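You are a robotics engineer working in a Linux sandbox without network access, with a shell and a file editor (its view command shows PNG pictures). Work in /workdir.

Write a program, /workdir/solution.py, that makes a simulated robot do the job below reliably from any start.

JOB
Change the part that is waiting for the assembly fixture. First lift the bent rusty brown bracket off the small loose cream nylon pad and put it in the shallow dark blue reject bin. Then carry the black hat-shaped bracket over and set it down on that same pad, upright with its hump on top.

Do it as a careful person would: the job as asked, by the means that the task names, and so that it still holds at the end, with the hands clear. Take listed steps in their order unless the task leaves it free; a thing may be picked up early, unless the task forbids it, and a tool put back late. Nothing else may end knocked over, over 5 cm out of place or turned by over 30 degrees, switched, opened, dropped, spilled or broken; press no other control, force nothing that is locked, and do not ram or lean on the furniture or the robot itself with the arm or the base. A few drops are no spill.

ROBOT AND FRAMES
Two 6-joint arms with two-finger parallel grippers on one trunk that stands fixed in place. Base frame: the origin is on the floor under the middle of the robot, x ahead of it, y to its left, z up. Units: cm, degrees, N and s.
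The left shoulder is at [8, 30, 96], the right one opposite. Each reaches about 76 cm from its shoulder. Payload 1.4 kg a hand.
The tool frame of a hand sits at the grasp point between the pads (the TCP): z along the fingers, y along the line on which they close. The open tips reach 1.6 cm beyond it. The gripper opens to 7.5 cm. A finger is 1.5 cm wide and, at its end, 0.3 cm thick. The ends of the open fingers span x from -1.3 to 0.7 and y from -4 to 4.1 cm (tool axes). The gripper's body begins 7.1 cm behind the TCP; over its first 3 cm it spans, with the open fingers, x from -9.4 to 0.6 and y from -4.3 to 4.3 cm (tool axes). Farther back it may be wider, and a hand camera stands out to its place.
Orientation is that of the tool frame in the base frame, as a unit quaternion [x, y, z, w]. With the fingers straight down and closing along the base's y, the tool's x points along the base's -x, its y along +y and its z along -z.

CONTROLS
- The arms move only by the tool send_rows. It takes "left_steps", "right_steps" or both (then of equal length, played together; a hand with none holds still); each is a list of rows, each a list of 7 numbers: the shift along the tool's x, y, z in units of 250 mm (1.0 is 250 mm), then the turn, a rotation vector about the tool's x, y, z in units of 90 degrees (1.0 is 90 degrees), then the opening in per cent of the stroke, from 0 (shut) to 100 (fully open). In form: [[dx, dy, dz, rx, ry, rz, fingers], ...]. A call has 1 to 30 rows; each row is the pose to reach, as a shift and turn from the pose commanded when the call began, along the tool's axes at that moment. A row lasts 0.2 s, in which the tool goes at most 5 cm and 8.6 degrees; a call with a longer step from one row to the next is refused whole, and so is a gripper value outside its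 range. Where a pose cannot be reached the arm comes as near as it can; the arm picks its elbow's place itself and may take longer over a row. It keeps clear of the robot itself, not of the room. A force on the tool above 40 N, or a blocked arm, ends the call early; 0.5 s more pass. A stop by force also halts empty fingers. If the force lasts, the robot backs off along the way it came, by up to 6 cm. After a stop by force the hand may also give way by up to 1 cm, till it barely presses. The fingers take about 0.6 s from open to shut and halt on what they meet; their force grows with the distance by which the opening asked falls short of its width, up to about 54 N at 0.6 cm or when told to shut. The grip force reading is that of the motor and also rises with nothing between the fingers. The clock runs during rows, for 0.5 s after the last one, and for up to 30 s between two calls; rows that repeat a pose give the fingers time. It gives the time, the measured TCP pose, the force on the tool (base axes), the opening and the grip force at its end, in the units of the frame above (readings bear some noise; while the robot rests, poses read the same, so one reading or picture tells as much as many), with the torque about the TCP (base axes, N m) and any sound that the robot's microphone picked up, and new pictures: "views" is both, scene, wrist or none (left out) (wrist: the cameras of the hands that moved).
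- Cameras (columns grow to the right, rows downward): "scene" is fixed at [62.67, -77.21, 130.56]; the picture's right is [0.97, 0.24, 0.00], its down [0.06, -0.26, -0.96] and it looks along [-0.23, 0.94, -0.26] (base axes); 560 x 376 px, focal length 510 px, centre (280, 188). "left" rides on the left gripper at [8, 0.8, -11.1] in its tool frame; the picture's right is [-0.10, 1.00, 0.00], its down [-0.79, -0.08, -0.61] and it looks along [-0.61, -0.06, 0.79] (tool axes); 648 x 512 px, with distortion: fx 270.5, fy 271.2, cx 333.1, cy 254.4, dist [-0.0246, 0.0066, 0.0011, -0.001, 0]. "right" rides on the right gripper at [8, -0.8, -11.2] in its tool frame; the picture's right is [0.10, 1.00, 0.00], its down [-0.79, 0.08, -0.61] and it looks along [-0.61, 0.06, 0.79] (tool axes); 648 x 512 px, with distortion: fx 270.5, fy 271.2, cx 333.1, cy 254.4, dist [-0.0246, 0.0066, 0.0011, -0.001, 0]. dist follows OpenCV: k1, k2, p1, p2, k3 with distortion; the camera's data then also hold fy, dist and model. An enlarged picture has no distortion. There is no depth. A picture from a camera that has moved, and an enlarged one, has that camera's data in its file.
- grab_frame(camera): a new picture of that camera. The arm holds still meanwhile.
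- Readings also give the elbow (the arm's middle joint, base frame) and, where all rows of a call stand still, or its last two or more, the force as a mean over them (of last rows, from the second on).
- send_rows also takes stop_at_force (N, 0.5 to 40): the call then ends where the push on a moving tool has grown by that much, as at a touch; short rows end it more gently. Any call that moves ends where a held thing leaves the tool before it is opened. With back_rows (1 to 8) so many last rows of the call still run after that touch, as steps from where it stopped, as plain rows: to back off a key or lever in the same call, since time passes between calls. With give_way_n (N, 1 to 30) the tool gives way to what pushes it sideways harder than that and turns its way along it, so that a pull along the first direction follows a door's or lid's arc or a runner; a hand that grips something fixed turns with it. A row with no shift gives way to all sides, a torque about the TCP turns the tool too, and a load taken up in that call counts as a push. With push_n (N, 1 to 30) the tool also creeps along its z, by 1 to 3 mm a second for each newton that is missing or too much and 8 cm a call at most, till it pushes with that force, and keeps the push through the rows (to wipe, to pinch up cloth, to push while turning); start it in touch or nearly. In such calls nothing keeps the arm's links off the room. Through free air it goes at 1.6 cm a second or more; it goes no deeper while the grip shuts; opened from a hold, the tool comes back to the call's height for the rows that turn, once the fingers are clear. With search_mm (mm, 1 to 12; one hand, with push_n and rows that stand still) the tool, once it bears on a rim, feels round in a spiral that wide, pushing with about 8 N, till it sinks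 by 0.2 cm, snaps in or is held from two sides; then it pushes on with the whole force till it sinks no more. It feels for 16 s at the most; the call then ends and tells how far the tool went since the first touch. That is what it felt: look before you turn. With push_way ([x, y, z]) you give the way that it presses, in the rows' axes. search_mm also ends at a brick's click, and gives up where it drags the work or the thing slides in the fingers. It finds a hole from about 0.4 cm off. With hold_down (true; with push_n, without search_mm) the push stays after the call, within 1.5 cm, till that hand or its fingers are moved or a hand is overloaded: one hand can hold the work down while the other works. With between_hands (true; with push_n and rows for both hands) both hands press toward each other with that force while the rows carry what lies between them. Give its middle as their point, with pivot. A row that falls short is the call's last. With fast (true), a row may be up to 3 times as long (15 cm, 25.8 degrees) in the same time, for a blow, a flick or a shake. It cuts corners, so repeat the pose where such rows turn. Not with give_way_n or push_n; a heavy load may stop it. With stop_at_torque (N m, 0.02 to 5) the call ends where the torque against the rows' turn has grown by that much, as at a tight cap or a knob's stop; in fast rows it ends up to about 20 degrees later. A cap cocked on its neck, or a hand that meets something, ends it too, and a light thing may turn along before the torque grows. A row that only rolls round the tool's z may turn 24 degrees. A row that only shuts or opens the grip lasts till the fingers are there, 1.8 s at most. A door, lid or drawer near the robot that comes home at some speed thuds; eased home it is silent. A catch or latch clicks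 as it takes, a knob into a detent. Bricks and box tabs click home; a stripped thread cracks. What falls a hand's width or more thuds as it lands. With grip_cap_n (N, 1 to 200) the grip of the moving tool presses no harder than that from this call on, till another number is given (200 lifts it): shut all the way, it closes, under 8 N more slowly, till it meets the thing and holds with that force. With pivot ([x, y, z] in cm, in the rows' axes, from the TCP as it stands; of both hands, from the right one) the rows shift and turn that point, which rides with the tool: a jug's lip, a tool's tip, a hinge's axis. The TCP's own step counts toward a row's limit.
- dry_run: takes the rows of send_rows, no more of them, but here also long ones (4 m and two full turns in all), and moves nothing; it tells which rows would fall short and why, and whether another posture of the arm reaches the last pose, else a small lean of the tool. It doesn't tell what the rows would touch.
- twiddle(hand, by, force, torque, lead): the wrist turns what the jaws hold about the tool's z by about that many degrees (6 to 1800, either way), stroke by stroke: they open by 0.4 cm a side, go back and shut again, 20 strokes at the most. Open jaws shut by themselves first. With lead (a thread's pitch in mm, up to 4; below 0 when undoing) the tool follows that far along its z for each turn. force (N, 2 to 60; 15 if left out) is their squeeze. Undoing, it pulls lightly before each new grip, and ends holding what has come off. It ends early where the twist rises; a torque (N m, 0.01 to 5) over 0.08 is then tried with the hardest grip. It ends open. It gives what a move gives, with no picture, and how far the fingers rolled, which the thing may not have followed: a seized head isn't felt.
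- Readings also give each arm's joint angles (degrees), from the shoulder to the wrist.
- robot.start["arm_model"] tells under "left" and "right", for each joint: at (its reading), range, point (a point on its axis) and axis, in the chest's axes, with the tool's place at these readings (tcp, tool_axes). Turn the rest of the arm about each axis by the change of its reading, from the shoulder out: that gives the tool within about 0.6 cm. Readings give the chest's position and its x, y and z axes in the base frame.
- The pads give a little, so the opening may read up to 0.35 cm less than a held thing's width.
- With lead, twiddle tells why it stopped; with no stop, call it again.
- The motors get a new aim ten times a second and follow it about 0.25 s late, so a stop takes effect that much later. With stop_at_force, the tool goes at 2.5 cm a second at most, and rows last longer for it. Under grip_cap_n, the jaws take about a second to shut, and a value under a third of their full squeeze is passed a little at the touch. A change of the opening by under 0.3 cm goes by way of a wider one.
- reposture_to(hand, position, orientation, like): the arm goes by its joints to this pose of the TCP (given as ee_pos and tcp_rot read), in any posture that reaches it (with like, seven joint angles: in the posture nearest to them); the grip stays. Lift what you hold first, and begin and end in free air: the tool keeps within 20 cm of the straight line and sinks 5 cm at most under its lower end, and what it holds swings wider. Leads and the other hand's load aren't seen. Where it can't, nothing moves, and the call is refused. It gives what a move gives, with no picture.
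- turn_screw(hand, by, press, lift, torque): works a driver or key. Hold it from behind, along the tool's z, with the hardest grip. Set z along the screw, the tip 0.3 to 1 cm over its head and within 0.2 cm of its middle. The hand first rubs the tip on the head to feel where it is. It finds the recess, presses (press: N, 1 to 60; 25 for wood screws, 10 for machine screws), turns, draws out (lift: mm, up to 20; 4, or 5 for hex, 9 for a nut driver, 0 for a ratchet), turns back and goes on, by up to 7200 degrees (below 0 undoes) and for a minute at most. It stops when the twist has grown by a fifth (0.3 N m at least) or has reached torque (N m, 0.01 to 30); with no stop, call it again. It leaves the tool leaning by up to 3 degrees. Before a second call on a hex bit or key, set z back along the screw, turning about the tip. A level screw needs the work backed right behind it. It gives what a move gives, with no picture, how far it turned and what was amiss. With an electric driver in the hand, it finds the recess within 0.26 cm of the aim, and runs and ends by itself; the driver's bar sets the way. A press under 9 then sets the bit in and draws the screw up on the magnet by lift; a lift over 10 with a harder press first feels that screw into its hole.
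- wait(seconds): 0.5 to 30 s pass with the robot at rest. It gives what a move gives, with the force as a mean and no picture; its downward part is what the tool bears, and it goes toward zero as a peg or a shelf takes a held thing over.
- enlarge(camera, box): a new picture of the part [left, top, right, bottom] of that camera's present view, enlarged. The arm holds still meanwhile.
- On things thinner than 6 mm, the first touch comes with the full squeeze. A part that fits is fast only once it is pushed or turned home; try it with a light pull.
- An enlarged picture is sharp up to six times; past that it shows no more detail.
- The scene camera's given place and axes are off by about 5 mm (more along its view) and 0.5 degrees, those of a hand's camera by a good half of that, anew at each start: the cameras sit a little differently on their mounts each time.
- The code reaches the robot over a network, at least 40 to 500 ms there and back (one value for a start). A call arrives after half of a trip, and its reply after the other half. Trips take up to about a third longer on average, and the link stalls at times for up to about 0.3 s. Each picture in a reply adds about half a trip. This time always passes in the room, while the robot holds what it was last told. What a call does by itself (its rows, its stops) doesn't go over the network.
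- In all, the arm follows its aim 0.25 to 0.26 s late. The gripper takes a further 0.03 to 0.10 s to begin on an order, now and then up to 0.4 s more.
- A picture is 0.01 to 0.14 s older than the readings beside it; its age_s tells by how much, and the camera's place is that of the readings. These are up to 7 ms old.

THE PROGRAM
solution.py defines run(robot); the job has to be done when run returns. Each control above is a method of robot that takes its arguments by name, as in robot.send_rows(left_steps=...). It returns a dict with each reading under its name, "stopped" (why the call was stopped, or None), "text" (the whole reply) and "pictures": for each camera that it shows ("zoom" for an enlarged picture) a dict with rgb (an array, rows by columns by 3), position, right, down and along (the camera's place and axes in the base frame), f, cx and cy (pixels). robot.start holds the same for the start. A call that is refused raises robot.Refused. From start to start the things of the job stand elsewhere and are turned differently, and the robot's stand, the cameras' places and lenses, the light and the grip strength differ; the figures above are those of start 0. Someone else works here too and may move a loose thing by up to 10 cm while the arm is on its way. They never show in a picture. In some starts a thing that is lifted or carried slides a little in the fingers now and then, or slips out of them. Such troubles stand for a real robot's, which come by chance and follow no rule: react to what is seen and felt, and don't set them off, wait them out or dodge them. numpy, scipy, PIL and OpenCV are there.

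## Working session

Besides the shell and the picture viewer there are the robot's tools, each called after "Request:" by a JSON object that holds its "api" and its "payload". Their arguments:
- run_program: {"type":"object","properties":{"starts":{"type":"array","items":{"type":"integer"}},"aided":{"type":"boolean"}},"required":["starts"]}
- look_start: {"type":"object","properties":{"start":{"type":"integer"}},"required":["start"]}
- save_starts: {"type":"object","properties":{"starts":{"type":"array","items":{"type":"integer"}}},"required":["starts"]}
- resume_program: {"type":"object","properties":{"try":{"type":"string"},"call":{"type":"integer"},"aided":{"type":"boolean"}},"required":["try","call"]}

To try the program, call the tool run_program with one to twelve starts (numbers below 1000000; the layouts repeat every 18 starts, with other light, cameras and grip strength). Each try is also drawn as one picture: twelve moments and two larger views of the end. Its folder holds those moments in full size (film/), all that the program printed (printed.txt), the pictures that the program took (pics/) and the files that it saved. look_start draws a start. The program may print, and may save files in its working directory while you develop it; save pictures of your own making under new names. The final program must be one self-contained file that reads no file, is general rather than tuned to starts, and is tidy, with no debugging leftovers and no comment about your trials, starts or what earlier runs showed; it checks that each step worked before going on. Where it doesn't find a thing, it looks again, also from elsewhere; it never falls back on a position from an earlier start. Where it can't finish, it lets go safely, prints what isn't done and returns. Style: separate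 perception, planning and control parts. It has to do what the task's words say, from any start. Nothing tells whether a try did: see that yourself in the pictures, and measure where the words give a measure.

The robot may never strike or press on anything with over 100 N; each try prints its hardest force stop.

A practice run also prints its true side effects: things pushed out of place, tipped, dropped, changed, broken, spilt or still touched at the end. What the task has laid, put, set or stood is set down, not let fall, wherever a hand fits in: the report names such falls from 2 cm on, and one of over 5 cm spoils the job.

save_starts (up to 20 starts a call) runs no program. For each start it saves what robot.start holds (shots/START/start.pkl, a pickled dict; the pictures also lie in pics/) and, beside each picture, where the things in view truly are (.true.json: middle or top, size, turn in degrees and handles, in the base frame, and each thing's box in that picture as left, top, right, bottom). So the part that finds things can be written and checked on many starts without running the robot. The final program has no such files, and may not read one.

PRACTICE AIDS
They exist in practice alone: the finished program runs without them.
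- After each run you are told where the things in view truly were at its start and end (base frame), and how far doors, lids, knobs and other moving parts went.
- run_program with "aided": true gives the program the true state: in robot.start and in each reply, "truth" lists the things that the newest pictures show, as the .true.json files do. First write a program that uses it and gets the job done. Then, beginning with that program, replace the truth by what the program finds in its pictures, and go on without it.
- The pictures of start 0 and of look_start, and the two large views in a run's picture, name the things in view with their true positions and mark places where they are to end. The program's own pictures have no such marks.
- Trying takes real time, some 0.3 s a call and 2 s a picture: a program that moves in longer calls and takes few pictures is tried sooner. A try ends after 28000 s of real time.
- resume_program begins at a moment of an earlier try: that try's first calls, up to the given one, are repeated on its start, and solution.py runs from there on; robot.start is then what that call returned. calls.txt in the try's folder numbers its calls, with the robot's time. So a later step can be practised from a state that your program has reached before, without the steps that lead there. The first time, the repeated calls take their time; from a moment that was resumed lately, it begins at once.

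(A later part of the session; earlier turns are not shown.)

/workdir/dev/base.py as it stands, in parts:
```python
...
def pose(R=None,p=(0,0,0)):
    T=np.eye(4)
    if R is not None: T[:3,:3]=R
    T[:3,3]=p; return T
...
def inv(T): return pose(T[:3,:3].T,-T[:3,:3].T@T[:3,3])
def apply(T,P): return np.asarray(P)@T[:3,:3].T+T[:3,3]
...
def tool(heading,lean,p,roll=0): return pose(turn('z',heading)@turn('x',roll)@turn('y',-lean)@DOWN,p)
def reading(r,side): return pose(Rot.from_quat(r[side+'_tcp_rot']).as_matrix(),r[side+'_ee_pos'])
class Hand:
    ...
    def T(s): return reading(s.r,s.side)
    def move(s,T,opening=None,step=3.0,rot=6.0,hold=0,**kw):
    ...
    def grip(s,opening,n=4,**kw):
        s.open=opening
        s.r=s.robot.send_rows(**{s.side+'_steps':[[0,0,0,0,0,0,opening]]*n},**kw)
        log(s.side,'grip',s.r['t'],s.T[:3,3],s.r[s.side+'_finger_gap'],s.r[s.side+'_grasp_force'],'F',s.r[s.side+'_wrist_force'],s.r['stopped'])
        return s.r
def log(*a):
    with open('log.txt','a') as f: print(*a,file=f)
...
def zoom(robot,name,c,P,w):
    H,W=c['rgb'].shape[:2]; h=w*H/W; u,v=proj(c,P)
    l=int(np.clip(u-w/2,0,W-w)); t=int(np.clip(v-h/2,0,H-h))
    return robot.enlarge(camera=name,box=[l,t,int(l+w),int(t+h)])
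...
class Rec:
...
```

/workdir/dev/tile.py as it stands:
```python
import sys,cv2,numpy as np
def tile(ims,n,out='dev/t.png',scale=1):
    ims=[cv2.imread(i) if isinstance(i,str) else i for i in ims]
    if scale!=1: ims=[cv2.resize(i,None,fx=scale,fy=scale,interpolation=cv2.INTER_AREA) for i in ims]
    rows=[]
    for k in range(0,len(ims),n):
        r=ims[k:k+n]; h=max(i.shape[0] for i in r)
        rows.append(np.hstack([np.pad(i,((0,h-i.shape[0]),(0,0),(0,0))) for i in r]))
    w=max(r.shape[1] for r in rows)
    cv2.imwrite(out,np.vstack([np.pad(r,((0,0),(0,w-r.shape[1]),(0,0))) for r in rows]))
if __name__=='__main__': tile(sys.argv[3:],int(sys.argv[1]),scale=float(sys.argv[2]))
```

```bash
cd /workdir && for s in 16 6; do sed -e "s/'size': [^]]*], //g; s/'name': //g; s/right //; s/ None//; s/  */ /g" runs/005_start$s/log.txt | tail -n +7; done; python3 dev/tile.py 5 0.6 $(ls runs/005_start6/pics/*zoom.png | tail -n +3)
```

```text
t 12.9 at [52.58 -6.93 93.41] err [-0.02 0. 0.01] [-0.3 -0. -0.3] F [1.4, 1.0, 0.4] gap 6.4 0.1
grip 16.4 [52.57 -6.97 93.36] 4.79 21.0 F [4.1, 2.2, -0.1]
t 19.7 at [52.36 -7.07 98.75] err [-0.24 -0.14 -0.65] [-0.2 0.4 0.2] F [4.6, 2.4, -0.2] gap 4.79 21.6
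{'bent rusty bracket', 'centre': [52.7, -6.8, 97.2], 'yaw': -89.0, 'tilt': 10, 'foot_top_z': [95.3, 99.1]} {'spare nylon rest pad', 'centre': [53.0, -7.1, 90.7], 'yaw': -90.0, 'tilt': 0, 'foot_top_z': [90.0, 91.4]}
{'bent rusty bracket', 'centre': [52.7, -6.8, 97.2], 'yaw': -89.0, 'tilt': 10, 'foot_top_z': [95.2, 99.1]} 4.79
{'bent rusty bracket', 'centre': [52.6, -6.8, 97.2], 'yaw': -90.0, 'tilt': 10, 'foot_top_z': [95.2, 99.1]} 4.76
t 54.5 at [ 49.76 -32.03 98.25] err [-0.24 -0.03 -0.55] [ 0.7 0.5 -0.5] F [3.1, 0.0, 0.3] gap 4.76 21.0
{'bent rusty bracket', 'centre': [50.2, -31.9, 97.0], 'yaw': -90.0, 'tilt': 1, 'foot_top_z': [95.8, 98.1]}
t 56.2 at [ 49.95 -31.96 95.47] err [-0.05 0.04 0.67] [ 0.2 -0.5 -0.3] F [2.8, -0.3, 1.8] gap 4.76 21.2
t 60.0 at [ 50.38 -32.03 92.36] err [ 0.38 -0.03 1.06] [-0.1 -1.2 0.2] F [-0.9, 0.0, -0.7] gap 4.72 26.3 stopped in row 11 (right hand): the force on the tool changed by as much as was asked; the commanded pose now lies on the row's line, as far along as the tool got
{'bent rusty bracket', 'centre': [50.8, -32.0, 91.1], 'yaw': -90.0, 'tilt': 0, 'foot_top_z': [90.0, 92.2]}
grip 62.4 [ 50.38 -32. 92.36] 6.05 0.0 F [0.6, 0.1, 0.2]
t 63.8 at [ 49.89 -31.9 100.11] err [-0.11 0.1 -0.69] [0. 0.9 0. ] F [-4.9, -1.7, -4.2] gap 6.05 0.1
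t 66.2 at [ 36.62 -19.73 100.75] err [0.32 0.07 0.55] [ 0.3 -1. 0.2] F [-0.3, -2.1, -1.7] gap 7.49 0.0
t 67.4 at [ 36.18 -19.93 96.6 ] err [-0.12 -0.13 0.4 ] [-0.2 -0.1 0. ] F [2.7, 1.0, 2.8] gap 7.49 0.0
t 69.5 at [ 36.24 -19.85 94.11] err [-0.06 -0.05 -0.09] [-0.1 0.1 -0.2] F [0.1, -1.0, 3.1] gap 7.49 0.0
t 71.2 at [ 36.38 -19.74 92.35] err [0.08 0.06 0.15] [ 0.2 -0.2 0. ] F [0.1, 0.0, 2.3] gap 7.49 0.0
t 72.2 at [ 36.4 -19.81 92.18] err [ 0.1 -0.01 -0.02] [ 0.2 -0.2 -0.1] F [-1.1, 0.2, 3.2] gap 7.49 0.0
grip 76.8 [ 36.39 -19.77 91.89] 0.0 10.0 F [0.3, -0.5, 0.4]
t 79.8 at [ 36.09 -19.86 96.47] err [-0.21 -0.06 -0.73] [-0.4 1. 0.1] F [0.3, -0.7, -2.7] gap 0.0 10.6
{'black hat bracket', 'centre': [40.3, -24.1, 91.1], 'yaw': -13.0, 'tilt': 0, 'foot_top_z': [90.0, 92.2]}
t 83.0 at [52.96 -7.3 98.87] err [-0.04 0.1 1.27] [ 0.7 -1.2 -0.5] F [-11.3, -5.2, -5.1] gap 0.0 10.7
{'black hat bracket', 'centre': [40.3, -24.1, 91.1], 'yaw': -13.0, 'tilt': 0, 'foot_top_z': [90.0, 92.2]}
t 86.0 at [53.03 -7.44 95.13] err [ 0.03 -0.04 0.03] [-0.3 0. 0.2] F [-0.9, -0.9, 0.2] gap 0.0 9.8
{'black hat bracket', 'centre': [40.3, -24.1, 91.1], 'yaw': -13.0, 'tilt': 0, 'foot_top_z': [90.0, 92.2]}
t 88.5 at [52.94 -7.45 94.76] err [-0.06 -0.05 2.36] [-0.4 0.3 0.2] F [-8.2, -4.1, -3.6] gap 0.0 10.6 stopped in row 3 (right hand): the force on the tool changed by as much as was asked; the commanded pose now lies on the row's line, as far along as the tool got
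{'black hat bracket', 'centre': [40.3, -24.1, 91.1], 'yaw': -13.0, 'tilt': 0, 'foot_top_z': [90.0, 92.2]}
grip 91.2 [52.99 -7.42 95.01] 7.49 0.1 F [-4.2, -2.1, -1.1]
t 92.7 at [53.1 -7.41 97.86] err [ 0.1 -0.01 0.26] [ 0.1 -0.2 0.5] F [-11.6, -4.9, -4.4] gap 7.49 0.1
t 96.9 at [ 30.06 -29.87 104.02] err [0.06 0.13 0.02] [-0.1 0.2 -0.5] F [4.6, 0.3, 4.0] gap 7.49 0.1
t 13.0 at [52.53 -5.9 93.83] err [-0.07 -0.07 0.43] [ 0.2 -0.4 -0.1] F [-9.2, -5.9, -3.8] gap 6.41 0.1
grip 16.1 [52.56 -5.91 93.82] 4.76 26.8 F [4.4, 2.8, 2.8]
t 18.7 at [52.41 -6. 97.66] err [-0.19 -0.17 -1.74] [-0.2 0.2 0.1] F [-2.6, -2.4, -0.6] gap 4.76 26.3
{'bent rusty bracket', 'centre': [52.7, -6.9, 95.7], 'yaw': -89.0, 'tilt': 11, 'foot_top_z': [93.7, 97.6]} {'spare nylon rest pad', 'centre': [53.0, -7.0, 90.7], 'yaw': -90.0, 'tilt': 0, 'foot_top_z': [90.0, 91.4]}
{'bent rusty bracket', 'centre': [52.7, -6.8, 95.7], 'yaw': -89.0, 'tilt': 11, 'foot_top_z': [93.7, 97.6]} 4.76
{'bent rusty bracket', 'centre': [52.7, -6.8, 95.7], 'yaw': -89.0, 'tilt': 11, 'foot_top_z': [93.7, 97.6]} 4.76
t 53.1 at [ 49.93 -31.84 98.01] err [-0.07 0.16 -0.79] [-0.3 1.4 -0.7] F [5.9, 0.4, -1.0] gap 4.76 25.8
{'bent rusty bracket', 'centre': [50.3, -31.9, 96.1], 'yaw': -90.0, 'tilt': 2, 'foot_top_z': [94.9, 97.3]}
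t 54.6 at [ 49.94 -31.82 94.8 ] err [-0.06 0.18 0. ] [0.6 0.1 0.4] F [4.3, 0.5, 1.5] gap 4.76 26.1
t 57.5 at [ 50.68 -31.91 93. ] err [0.68 0.09 1.7 ] [ 0.2 -2.6 0.3] F [2.3, 0.8, 0.6] gap 4.73 25.1 stopped in row 9 (right hand): the force on the tool changed by as much as was asked; the commanded pose now lies on the row's line, as far along as the tool got
{'bent rusty bracket', 'centre': [51.2, -31.9, 91.1], 'yaw': -89.0, 'tilt': 0, 'foot_top_z': [90.0, 92.2]}
grip 59.6 [ 50.51 -31.91 92.93] 6.03 0.0 F [0.6, 0.5, 0.5]
t 61.0 at [ 49.73 -32.01 100.35] err [-0.27 -0.01 -0.45] [ 0.1 0.5 -0.1] F [-7.2, 1.9, -4.8] gap 6.03 0.1
t 63.8 at [ 41.66 -25.36 100.43] err [-0.04 -0.16 0.23] [0. 0.1 0.3] F [-3.0, -1.7, -2.9] gap 7.51 0.0
t 65.0 at [ 41.83 -25.19 96.84] err [0.13 0.01 0.64] [ 0.1 -0.3 -0.2] F [2.7, 0.8, 3.6] gap 7.51 0.0
t 66.9 at [ 41.64 -25.2 94.23] err [-0.06 0. 0.03] [ 0.1 -0.3 -0.1] F [-0.4, -1.3, 1.7] gap 7.51 0.1
t 68.7 at [ 41.81 -25.21 92.14] err [ 0.11 -0.01 -0.06] [ 0.1 0.1 -0.3] F [1.0, 0.0, 1.0] gap 7.51 0.1
t 69.7 at [ 41.77 -25.2 92.02] err [ 0.07 0. -0.18] [-0.1 0. 0.1] F [2.2, -0.1, 2.9] gap 7.48 0.1
grip 73.0 [ 41.87 -25.22 92.02] 4.35 36.3 F [2.9, 1.0, 2.3]
t 75.8 at [ 41.28 -25.18 96.01] err [-0.42 0.02 -1.19] [-0.6 1.9 0.2] F [4.4, 1.5, -2.6] gap 4.35 36.6
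{'black hat bracket', 'centre': [40.9, -25.4, 95.1], 'yaw': -53.0, 'tilt': 2, 'foot_top_z': [93.8, 96.3]}
t 79.5 at [53.14 -6.66 98.78] err [ 0.14 -0.36 1.18] [ 0.1 -1.3 -0.7] F [-10.4, -5.8, -4.9] gap 4.35 36.0
{'black hat bracket', 'centre': [53.2, -7.0, 97.7], 'yaw': 21.0, 'tilt': 1, 'foot_top_z': [96.5, 98.8]}
t 82.2 at [52.93 -6.28 95.1 ] err [-0.07 0.02 -0. ] [-0.4 0.3 0.1] F [1.0, -0.4, 0.2] gap 4.35 36.0
{'black hat bracket', 'centre': [53.0, -6.7, 94.0], 'yaw': 22.0, 'tilt': 1, 'foot_top_z': [92.8, 95.2]}
t 84.2 at [52.75 -6.45 94.75] err [-0.25 -0.15 2.35] [-0.7 1. -0.1] F [-1.8, -2.2, -2.4] gap 4.35 36.5 stopped in row 2 (right hand): the force on the tool changed by as much as was asked; the commanded pose now lies on the row's line, as far along as the tool got
{'black hat bracket', 'centre': [52.8, -6.8, 93.6], 'yaw': 22.0, 'tilt': 2, 'foot_top_z': [92.4, 94.8]}
grip 86.3 [52.85 -6.39 95.02] 7.45 0.0 F [-3.7, -1.4, -0.9]
t 87.8 at [53.16 -6.31 98.12] err [ 0.16 -0.01 0.52] [ 0.1 -0.8 -0.2] F [-0.4, -0.7, -0.9] gap 7.45 0.1
t 91.8 at [ 30.42 -29.98 103.65] err [ 0.42 0.02 -0.35] [-0.2 0.4 0.2] F [0.1, 1.9, -0.7] gap 7.45 0.1
```

View /workdir/dev/t.png

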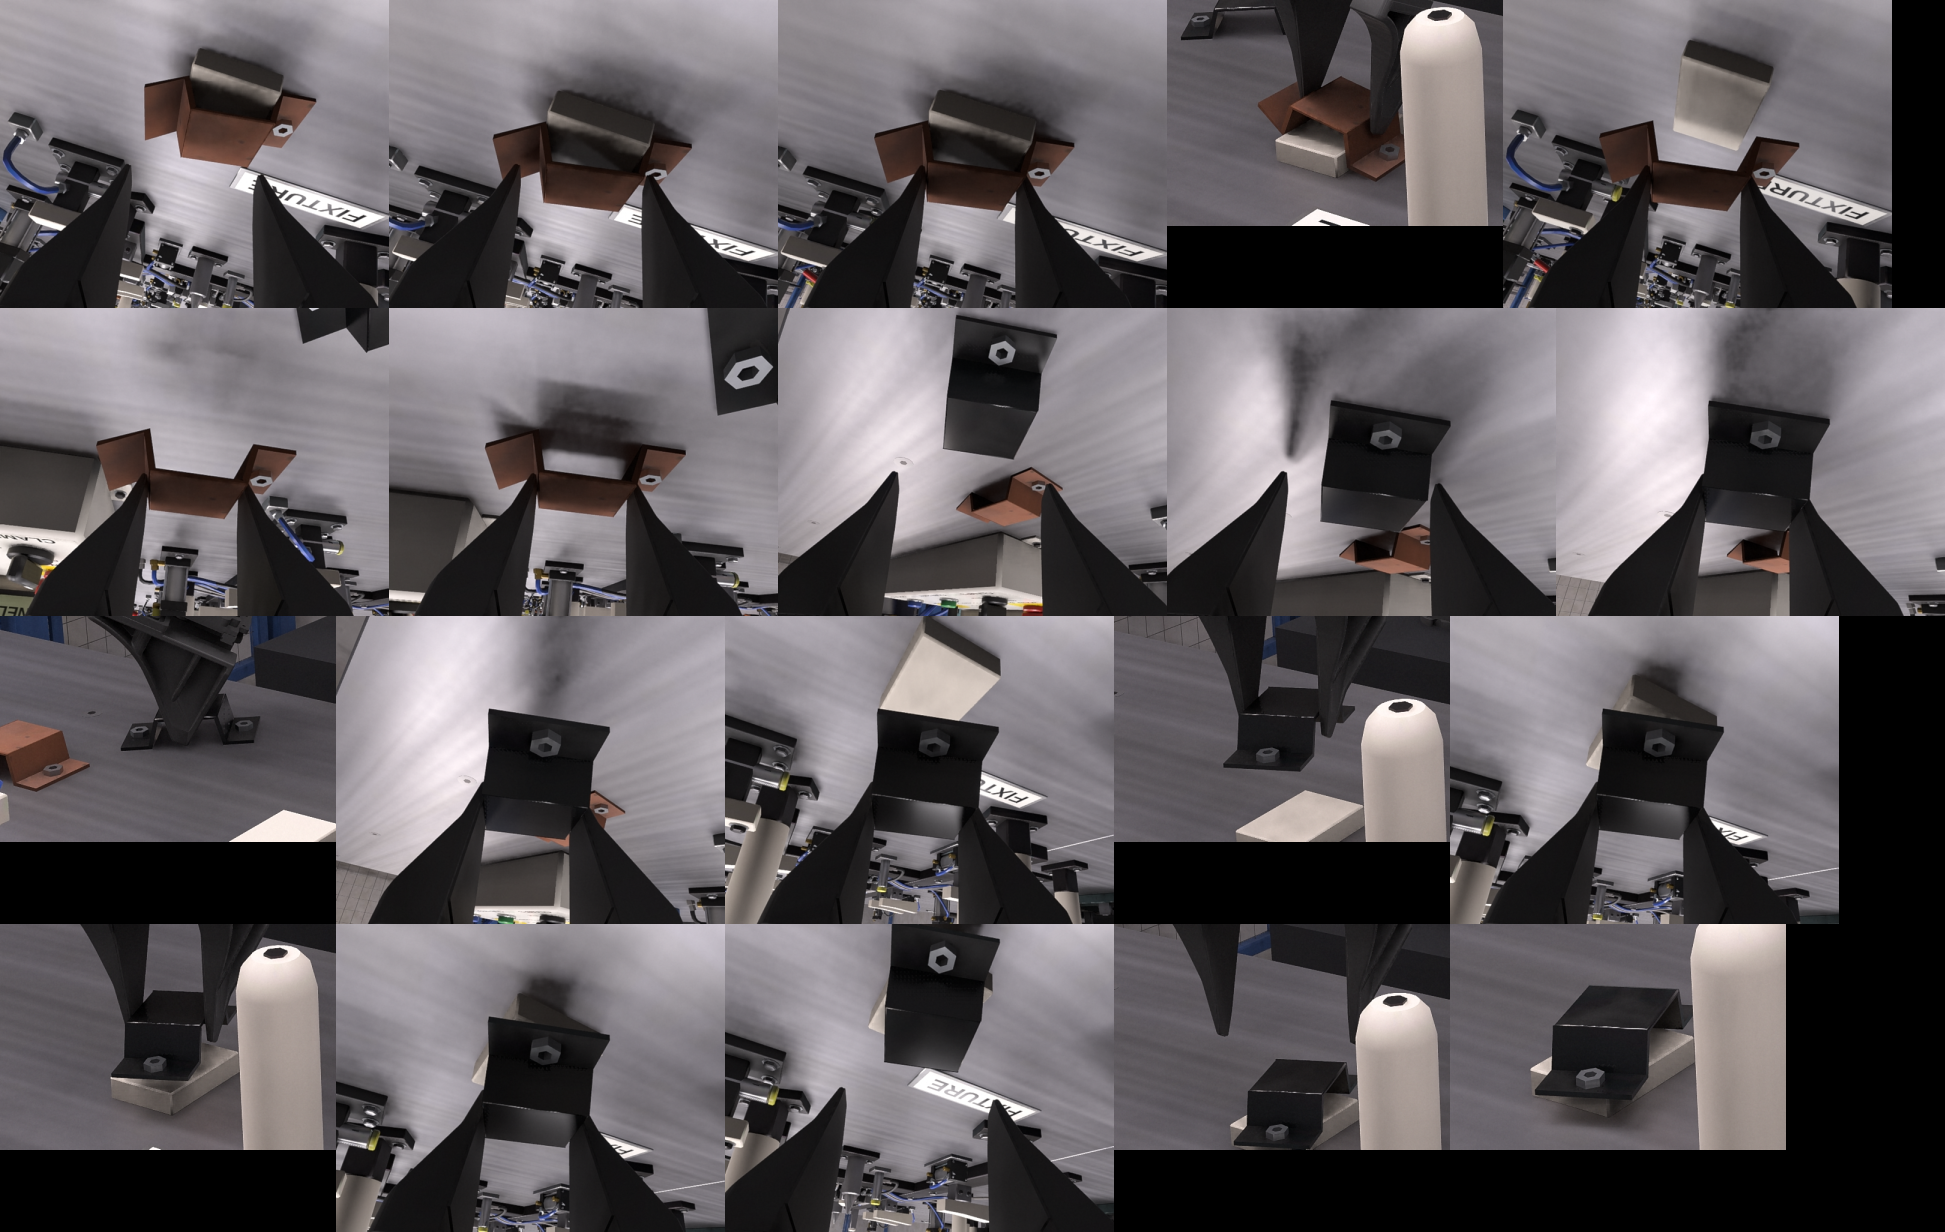

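```bash
cd /workdir && cat > dev/util.py <<'E'
import json,cv2,numpy as np,pickle,glob,os,sys
sys.path.insert(0,'/workdir/dev')
from tile import tile
def pic(path):
    c=json.load(open(path[:-4]+'.json'))
    c={k:(np.array(v) if isinstance(v,list) else v) for k,v in c.items()}
    c['rgb']=cv2.imread(path)[:,:,::-1].copy(); return c
def calls(run):
    out=[]
    with open(run+'/calls.pkl','rb') as f:
        while True:
            try: out.append(pickle.load(f))
            except EOFError: return out
E
cat > dev/tri.py <<'E'
from util import *
from base import *
from scipy.optimize import least_squares
# hand-picked corners -> shape parameters
A=pic('runs/003_start13/pics/001_zoom.png');B=pic('runs/003_start13/pics/002_zoom.png');C=pic('runs/003_start5/pics/001_zoom.png');D=pic('runs/003_start5/pics/002_zoom.png')
for n,c in zip('ABCD',(A,B,C,D)):
    im=(255*(c['rgb'][:,:,::-1]/255.)**.6).astype(np.uint8)
    cv2.imwrite(f'dev/{n}.png',cv2.resize(im,None,fx=1.6,fy=1.6,interpolation=cv2.INTER_CUBIC))
tile(['dev/A.png','dev/B.png','dev/C.png','dev/D.png'],2)
E
python3 dev/tri.py; cat dev/base.py > solution.py; cat >> solution.py <<'E'
def run(robot):
    robot=Rec(robot)
    sc=robot.start['pictures']['scene']
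    R=Hand(robot,'right')
    def sz(w=150,o=[-3,0,-6]): return zoom(robot,'scene',sc,apply(R.T,o),w)
    p=R.T[:3,3]
    R.move(tool(0,10,[p[0],p[1],104]))
    for h in (-6,40,84,-96):
        R.move(tool(h,0,[42,-25,102])); sz()
    sz(300,[-3,0,-12])
    R.move(tool(0,0,[46,-30,98]))
    for o in (100,50,0):
        R.grip(o,views='wrist'); robot.enlarge(camera='right',box=[243,170,423,312])
    for P in ([58,-10,104],[58,-10,98],[58,-10,97],[58,-10,96.5],[58,-10,96],[58,-10,102],[40,-25,100]):
        R.move(tool(0,40,P))
        for k in range(4):
            r=robot.wait(seconds=.5); log('    ',r['t'],np.round(np.array(r['right_ee_pos'])-P,2),r['right_wrist_force'])
E
```

```text
(no output)
```

Request:
{"api": "run_program", "payload": {"starts": [5], "aided": true}}

```text
start 5: the program ran to its end; ended at 67 s after 52 calls; force stops 0; side effects: none; picture: runs/006_start5/film.png
truly, at the start (base frame, cm): bent rusty bracket middle [53.0, -7.3, 91.9], turned -90.0 degrees; blue reject bin middle [47.5, 17.0, 95.0], turned 7.0 degrees; black hat bracket middle [41.9, -16.5, 91.1], turned -96.0 degrees; spare nylon rest pad middle [53.0, -7.5, 90.7], turned -90.0 degrees
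truly, at the end (base frame, cm): bent rusty bracket middle [53.0, -7.3, 91.9], turned -90.0 degrees; blue reject bin middle [47.5, 17.0, 95.0], turned 7.0 degrees; black hat bracket middle [41.9, -16.5, 91.1], turned -96.0 degrees; spare nylon rest pad middle [53.0, -7.5, 90.7], turned -90.0 degrees; fixture clamp switch middle [63.3, -49.0, 98.8], turned to 0.0 degrees (shut 0.0, open 90.0); main switch middle [72.5, -49.0, 98.8], turned to 90.0 degrees (shut 0.0, open 90.0); gun test button middle [63.3, -59.0, 98.3], slid to -0.0 (shut 0.0, open 0.4)
truly, parts that move: fixture clamp switch turns from 0 (shut) to 90 (open) degrees: 0 at the start, 0 to 0 on the way, 0 at the end; main switch turns from 0 (shut) to 90 (open) degrees: 90 at the start, 90 to 90 on the way, 90 at the end; far clamp switch turns from 0 (shut) to 90 (open) degrees: 90 at the start, 90 to 90 on the way, 90 at the end; front right clamp arm turns from 0 (shut) to 115 (open) degrees: 115 at the start, 115 to 115 on the way, 115 at the end; gun test button slides from 0 (shut) to 4 (open) mm: -0 at the start, -0 to -0 on the way, -0 at the end
```

```bash
cd /workdir && R=$(ls -d runs/*_start5 | tail -1); tail -n +9 $R/log.txt | sed 's/  */ /g'; ls $R/pics/*.png | tr '\n' ' '; python3 - <<E
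import sys; sys.path.insert(0,'dev')
from util import *
f=sorted(glob.glob('$R/pics/*zoom.png'))
g=lambda p:(255*(cv2.imread(p)/255.)**.6).astype(np.uint8)
tile([g(p) for p in [f[0],f[1],f[2],f[3],f[4],f[6]]],3)
E
```

```text
right grip 18.1 [ 43.33 -28.62 99.55] 0.0 39.5 F [-6.0, 0.1, -2.6] None
right t 21.4 at [ 57.9 -10.26 104.42] err [-0.1 -0.26 0.42] [ 0.2 -0.2 0.2] F [-3.5, -1.8, -0.8] gap 0.0 39.4 None
 22.7 [ 0.13 -0.15 0.07] [-3.1, -1.7, -0.8]
 24.0 [ 0.13 -0.15 0.08] [-3.0, -1.7, -0.6]
 25.3 [ 0.13 -0.14 0.08] [-3.5, -1.4, -0.2]
 26.6 [ 0.13 -0.14 0.09] [-2.8, -2.3, -0.9]
right t 28.0 at [ 58.3 -10.01 96.17] err [ 0.3 -0.01 -1.83] [-0.8 1.6 -0.1] F [0.4, -1.0, -1.7] gap 0.0 38.9 None
 29.2 [ 0.3 -0.02 -1.81] [5.0, 2.0, 1.0]
 30.6 [ 0.3 -0.01 -1.79] [4.6, 1.7, -0.9]
 32.0 [ 0.3 -0.01 -1.78] [3.7, 1.1, 0.5]
 33.3 [ 0.3 -0.02 -1.76] [5.1, 1.2, -0.3]
right t 34.3 at [58.04 -9.99 97.58] err [0.04 0.01 0.58] [ 0.1 -0.6 0. ] F [3.2, 0.9, 0.7] gap 0.0 39.7 None
 35.6 [0.04 0.02 0.58] [3.4, 2.2, 0.7]
 36.9 [0.03 0.03 0.59] [5.1, 1.0, 1.0]
 38.2 [0.03 0.03 0.59] [3.6, 1.8, 0.1]
 39.5 [0.03 0.04 0.6 ] [4.5, 1.1, -0.1]
right t 40.7 at [57.99 -9.93 96.92] err [-0.01 0.07 0.42] [ 0.3 -0.4 -0.2] F [-5.5, -4.0, -2.7] gap 0.0 39.5 None
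 41.9 [0. 0.06 0.45] [0.2, -0.4, -0.4]
 43.2 [0. 0.06 0.45] [1.3, -0.4, -0.4]
 44.5 [0. 0.06 0.45] [0.2, -0.8, -0.3]
 45.8 [0. 0.07 0.45] [0.3, -0.6, 0.1]
right t 47.0 at [ 57.87 -10.05 96.02] err [-0.13 -0.05 0.02] [-0. 0.1 -0.3] F [-8.2, -4.8, -3.2] gap 0.0 39.2 None
 48.3 [-0.13 -0.04 0.05] [-3.0, -1.1, -0.9]
 49.6 [-0.12 -0.04 0.06] [-2.8, -1.1, -1.5]
 50.9 [-0.12 -0.04 0.06] [-2.4, -1.4, -1.6]
 52.2 [-0.12 -0.04 0.07] [-2.7, -2.1, -1.3]
right t 53.5 at [ 57.98 -9.97 102.44] err [-0.02 0.03 0.44] [ 0.2 -0.9 0.2] F [-10.7, -5.6, -4.5] gap 0.0 39.6 None
 54.9 [-0.02 0. 0.46] [-4.5, -2.3, -2.6]
 56.2 [-0.02 0.01 0.46] [-4.5, -2.8, -1.8]
 57.5 [-0.02 0.01 0.46] [-4.6, -2.4, -2.0]
 58.8 [-0.02 0.02 0.47] [-3.9, -2.4, -2.2]
right t 61.2 at [ 40.24 -24.73 99.87] err [ 0.24 0.27 -0.13] [-0.1 0.5 -0.1] F [4.2, 2.3, 2.9] gap 0.0 39.2 None
 62.5 [ 0.24 0.26 -0.14] [3.2, 1.6, 1.5]
 63.8 [ 0.23 0.26 -0.15] [3.9, 1.5, 1.8]
 65.1 [ 0.23 0.25 -0.15] [3.0, 1.0, 0.8]
 66.4 [ 0.22 0.25 -0.16] [3.2, 1.5, 2.1]
runs/006_start5/pics/000_left.png runs/006_start5/pics/000_right.png runs/006_start5/pics/000_scene.png runs/006_start5/pics/003_zoom.png runs/006_start5/pics/006_zoom.png runs/006_start5/pics/008_zoom.png runs/006_start5/pics/010_zoom.png runs/006_start5/pics/011_zoom.png runs/006_start5/pics/014_right.png runs/006_start5/pics/015_zoom.png runs/006_start5/pics/016_right.png runs/006_start5/pics/018_zoom.png runs/006_start5/pics/019_right.png runs/006_start5/pics/020_zoom.png 
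```

View /workdir/dev/t.png

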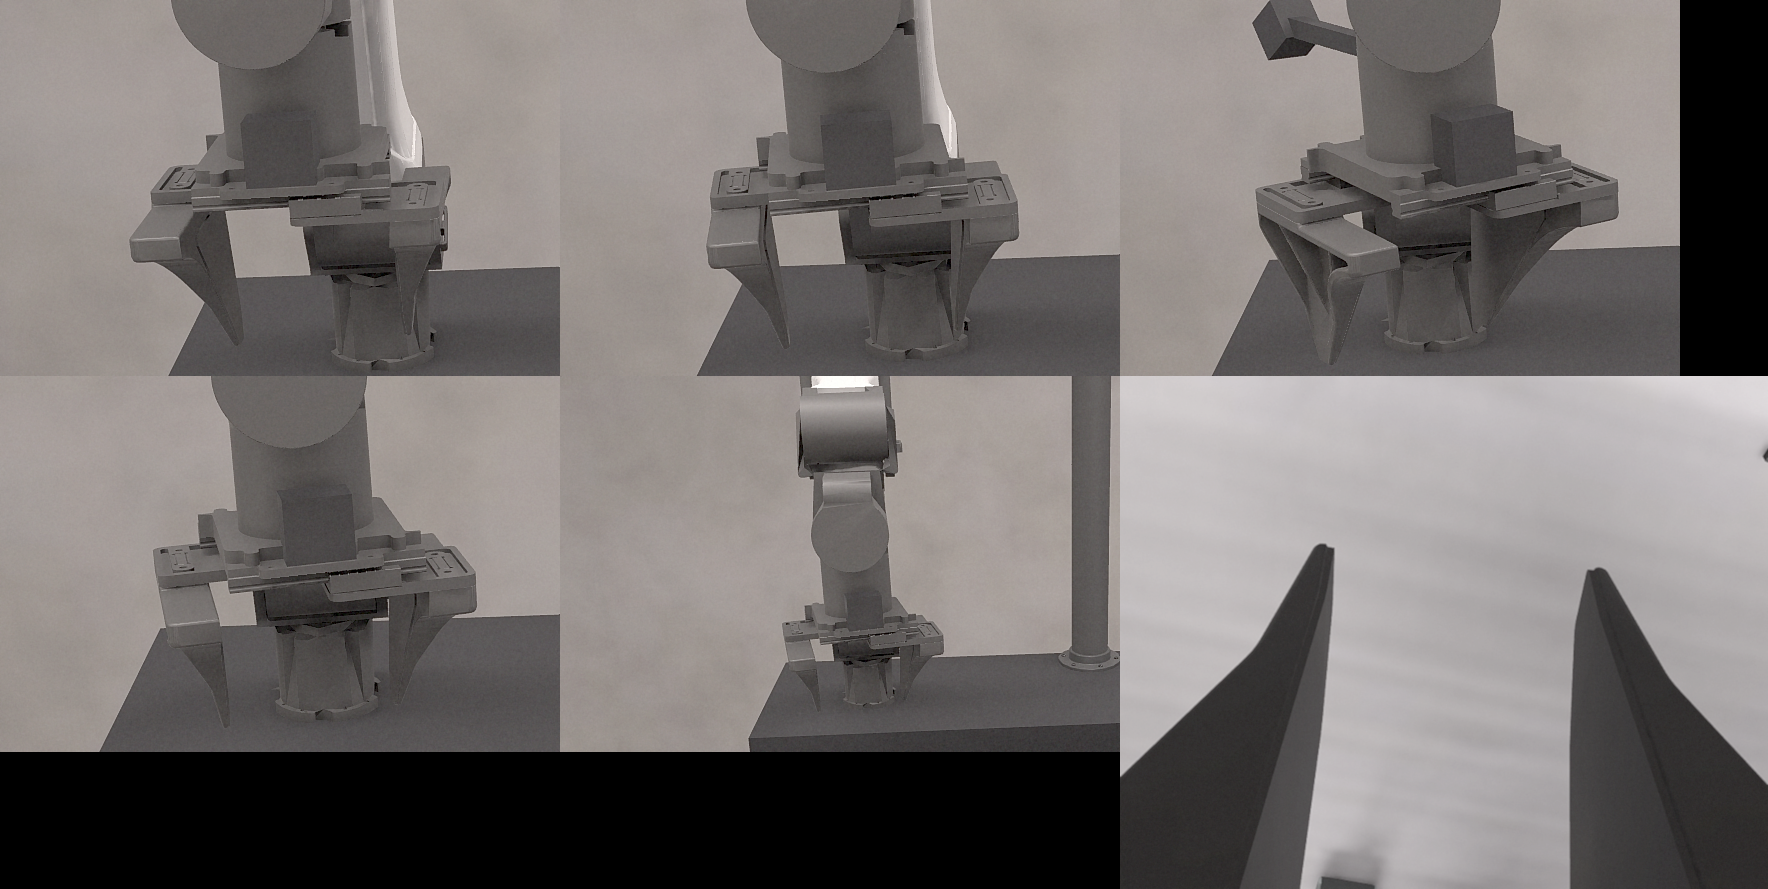

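```bash
cd /workdir && head -8 runs/006_start5/log.txt | sed 's/  */ /g'; python3 - <<E
import sys; sys.path.insert(0,'dev')
from util import *
for n,kw,r in calls('runs/006_start5')[3:14]:
    if n=='send_rows':
        print(np.round(kw['right_steps'][-1],2),len(kw['right_steps']),r['right_joint angles'],{k:v for k,v in r.items() if not k.startswith(('left_','right_','chest','text','truth','pict'))})
E
```

```text
right t 1.1 at [ 23.77 -46.18 104.04] err [ 0.06 -0.06 0.04] [-0.3 0.4 -0. ] F [3.1, -2.2, 2.9] gap 7.5 0.1 None
right t 3.7 at [ 38.6 -28.47 102.49] err [-3.4 -3.47 0.49] [ 0.4 -2.7 1.4] F [-4.5, -0.2, -2.7] gap 7.5 0.0 None
right t 5.3 at [ 39.09 -27.74 102.17] err [-2.91 -2.74 0.17] [ 1.2 -1.9 -37.2] F [-5.4, -0.4, -2.2] gap 7.5 0.1 None
right t 7.5 at [ 39.82 -27.13 101.9 ] err [-2.18 -2.13 -0.1 ] [ 1.6 -1.6 -58. ] F [0.1, 0.0, -1.1] gap 7.5 0.0 None
right t 9.5 at [ 40.06 -26.51 101.76] err [-1.94 -1.51 -0.24] [ -1.7 -2.1 102.8] F [-6.7, 0.8, -3.7] gap 7.5 0.0 None
right t 11.7 at [ 43.21 -28.61 99.6 ] err [-2.79 1.39 1.6 ] [ 0. -1.3 2.7] F [-6.5, 1.2, -2.9] gap 7.5 0.1 None
right grip 13.3 [ 43.22 -28.6 99.61] 7.5 0.1 F [-4.4, 0.1, -2.4] None
right grip 15.7 [ 43.35 -28.61 99.55] 3.8 0.1 F [-2.7, 0.1, -0.4] None
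[-1.2e-01  1.5e-01  3.0e-02 -0.0e+00  3.0e-02 -5.0e-01  1.0e+02] 8 [3.6, 22.6, 0.0, 67.5, 87.7, 89.7, 0.8] {'stopped': None, 't': 5.3, 'right hand out of reach, approached as far as the arm can': 'row 2 (row 2: joint 4 at its end (1 is at the shoulder); short by 0.4 cm and 3.0 degrees)', "right joints allow a turn about the tool's z of": [120.0, -120.0]}
[-1.2e-01  1.0e-01  1.0e-02 -1.0e-02  2.0e-02 -9.0e-01  1.0e+02] 14 [7.1, 23.9, 0.0, 66.3, 87.7, 89.7, -18.9] {'stopped': None, 't': 7.5, 'right hand out of reach, approached as far as the arm can': 'row 5 (row 5: joint 4 at its end (1 is at the shoulder); short by 0.4 cm and 6.0 degrees)', "right joints allow a turn about the tool's z of": [140.0, -100.0]}
[-1.20e-01  4.00e-02  0.00e+00  2.00e-02  2.00e-02  1.36e+00  1.00e+02] 21 [5.8, 25.1, 0.0, 64.8, 87.8, 89.7, -1.0] {'stopped': None, 't': 9.5, 'right hand out of reach, approached as far as the arm can': 'row 4 (row 4: joint 4 at its end (1 is at the shoulder); short by 0.3 cm and 3.0 degrees)', "right joints allow a turn about the tool's z of": [120.0, -120.0]}
[-2.1e-01 -1.7e-01  1.6e-01  0.0e+00  3.0e-02  8.0e-02  1.0e+02] 3 [2.2, 33.4, 0.0, 57.4, 87.9, 90.0, -0.6] {'stopped': None, 't': 11.7, 'right hand out of reach, approached as far as the arm can': 'row 2 (row 2: joint 4 at its end (1 is at the shoulder); short by 0.9 cm and 1.0 degrees)', "right joints allow a turn about the tool's z of": [120.0, -120.0]}
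[  0   0   0   0   0   0 100] 4 [2.2, 33.4, 0.0, 57.4, 87.9, 90.0, -0.5] {'stopped': None, 't': 13.3, "right joints allow a turn about the tool's z of": [120.0, -120.0]}
```

```bash
cd /workdir && python3 dev/tri.py
```

```text
(no output)
```

View /workdir/dev/t.png

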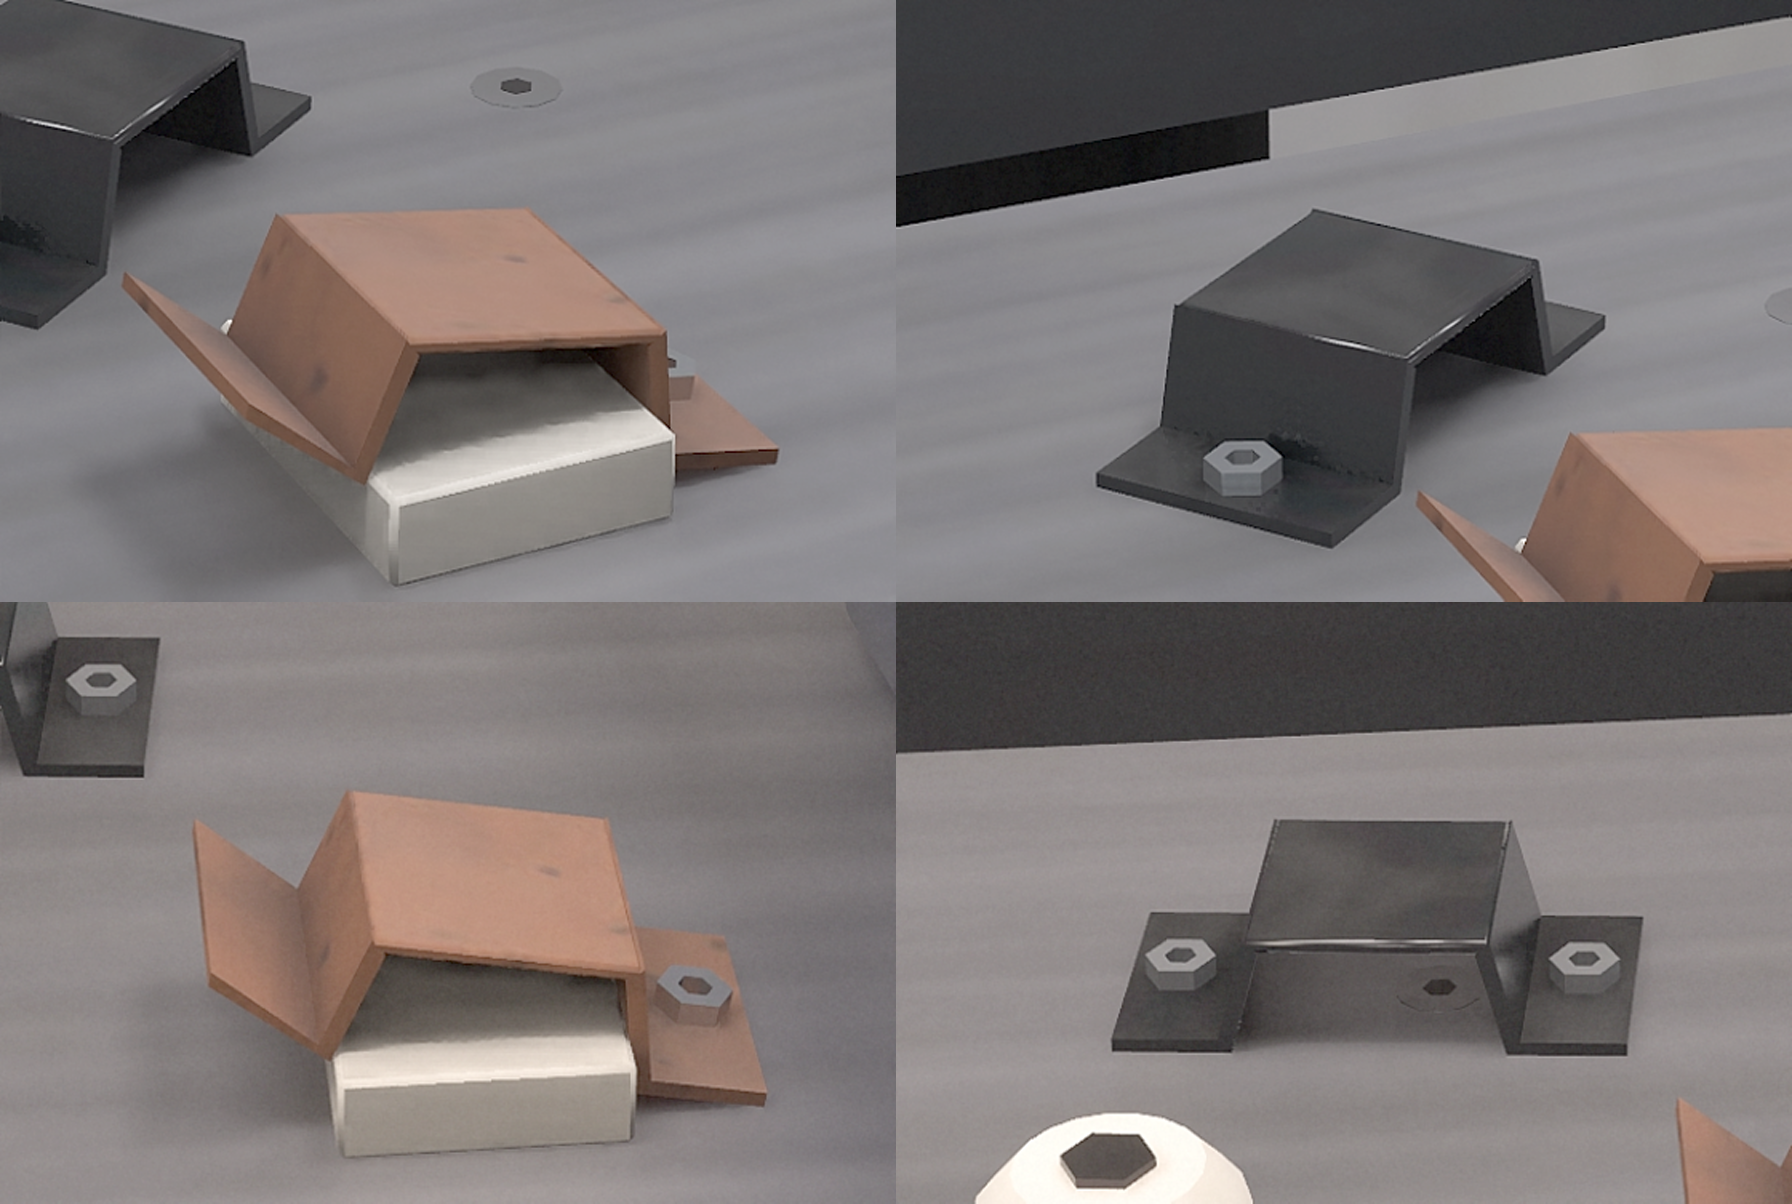

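```bash
cd /workdir && python3 - <<E
import sys; sys.path.insert(0,'dev')
from util import *
R='runs/006_start5/pics/'
g=lambda p:(255*(cv2.imread(R+p)/255.)**.6).astype(np.uint8)
tile([g(p) for p in ['015_zoom.png','018_zoom.png','020_zoom.png','014_right.png','016_right.png','019_right.png']],3)
from base import *
for i in range(0,18,3):
    s=pickle.load(open(f'shots/{i}/start.pkl','rb'))
    for side in ('left','right'):
        c=s['pictures'][side]; C=pose(np.c_[c['right'],c['down'],c['along']],c['position']); M=inv(reading(s,side))@C
        print(i,side,M[:3,3].round(2),M[:3,2].round(3),c['f'],c['cx'],c['cy'],c['rgb'].shape)
E
```

```text
0 left [  8.02   0.8  -11.25] [-0.609 -0.06   0.791] 270.5 333.1 254.4 (512, 648, 3)
0 right [  7.98  -0.74 -11.03] [-0.61   0.059  0.79 ] 270.5 333.1 254.4 (512, 648, 3)
3 left [  7.98   0.81 -11.25] [-0.609 -0.062  0.791] 270.5 333.1 254.4 (512, 648, 3)
3 right [  7.98  -0.85 -11.  ] [-0.609  0.061  0.791] 270.5 333.1 254.4 (512, 648, 3)
6 left [  8.     0.74 -11.25] [-0.609 -0.058  0.791] 270.5 333.1 254.4 (512, 648, 3)
6 right [  8.06  -0.79 -10.98] [-0.609  0.06   0.79 ] 270.5 333.1 254.4 (512, 648, 3)
9 left [  7.98   0.76 -11.3 ] [-0.61 -0.06  0.79] 270.5 333.1 254.4 (512, 648, 3)
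9 right [  8.07  -0.84 -10.95] [-0.61  0.06  0.79] 270.5 333.1 254.4 (512, 648, 3)
12 left [  7.99   0.82 -11.25] [-0.61  -0.061  0.79 ] 270.5 333.1 254.4 (512, 648, 3)
12 right [  7.94  -0.83 -10.97] [-0.609  0.06   0.791] 270.5 333.1 254.4 (512, 648, 3)
15 left [  8.04   0.78 -11.26] [-0.609 -0.059  0.791] 270.5 333.1 254.4 (512, 648, 3)
15 right [  8.07  -0.73 -10.96] [-0.61   0.06   0.791] 270.5 333.1 254.4 (512, 648, 3)
```

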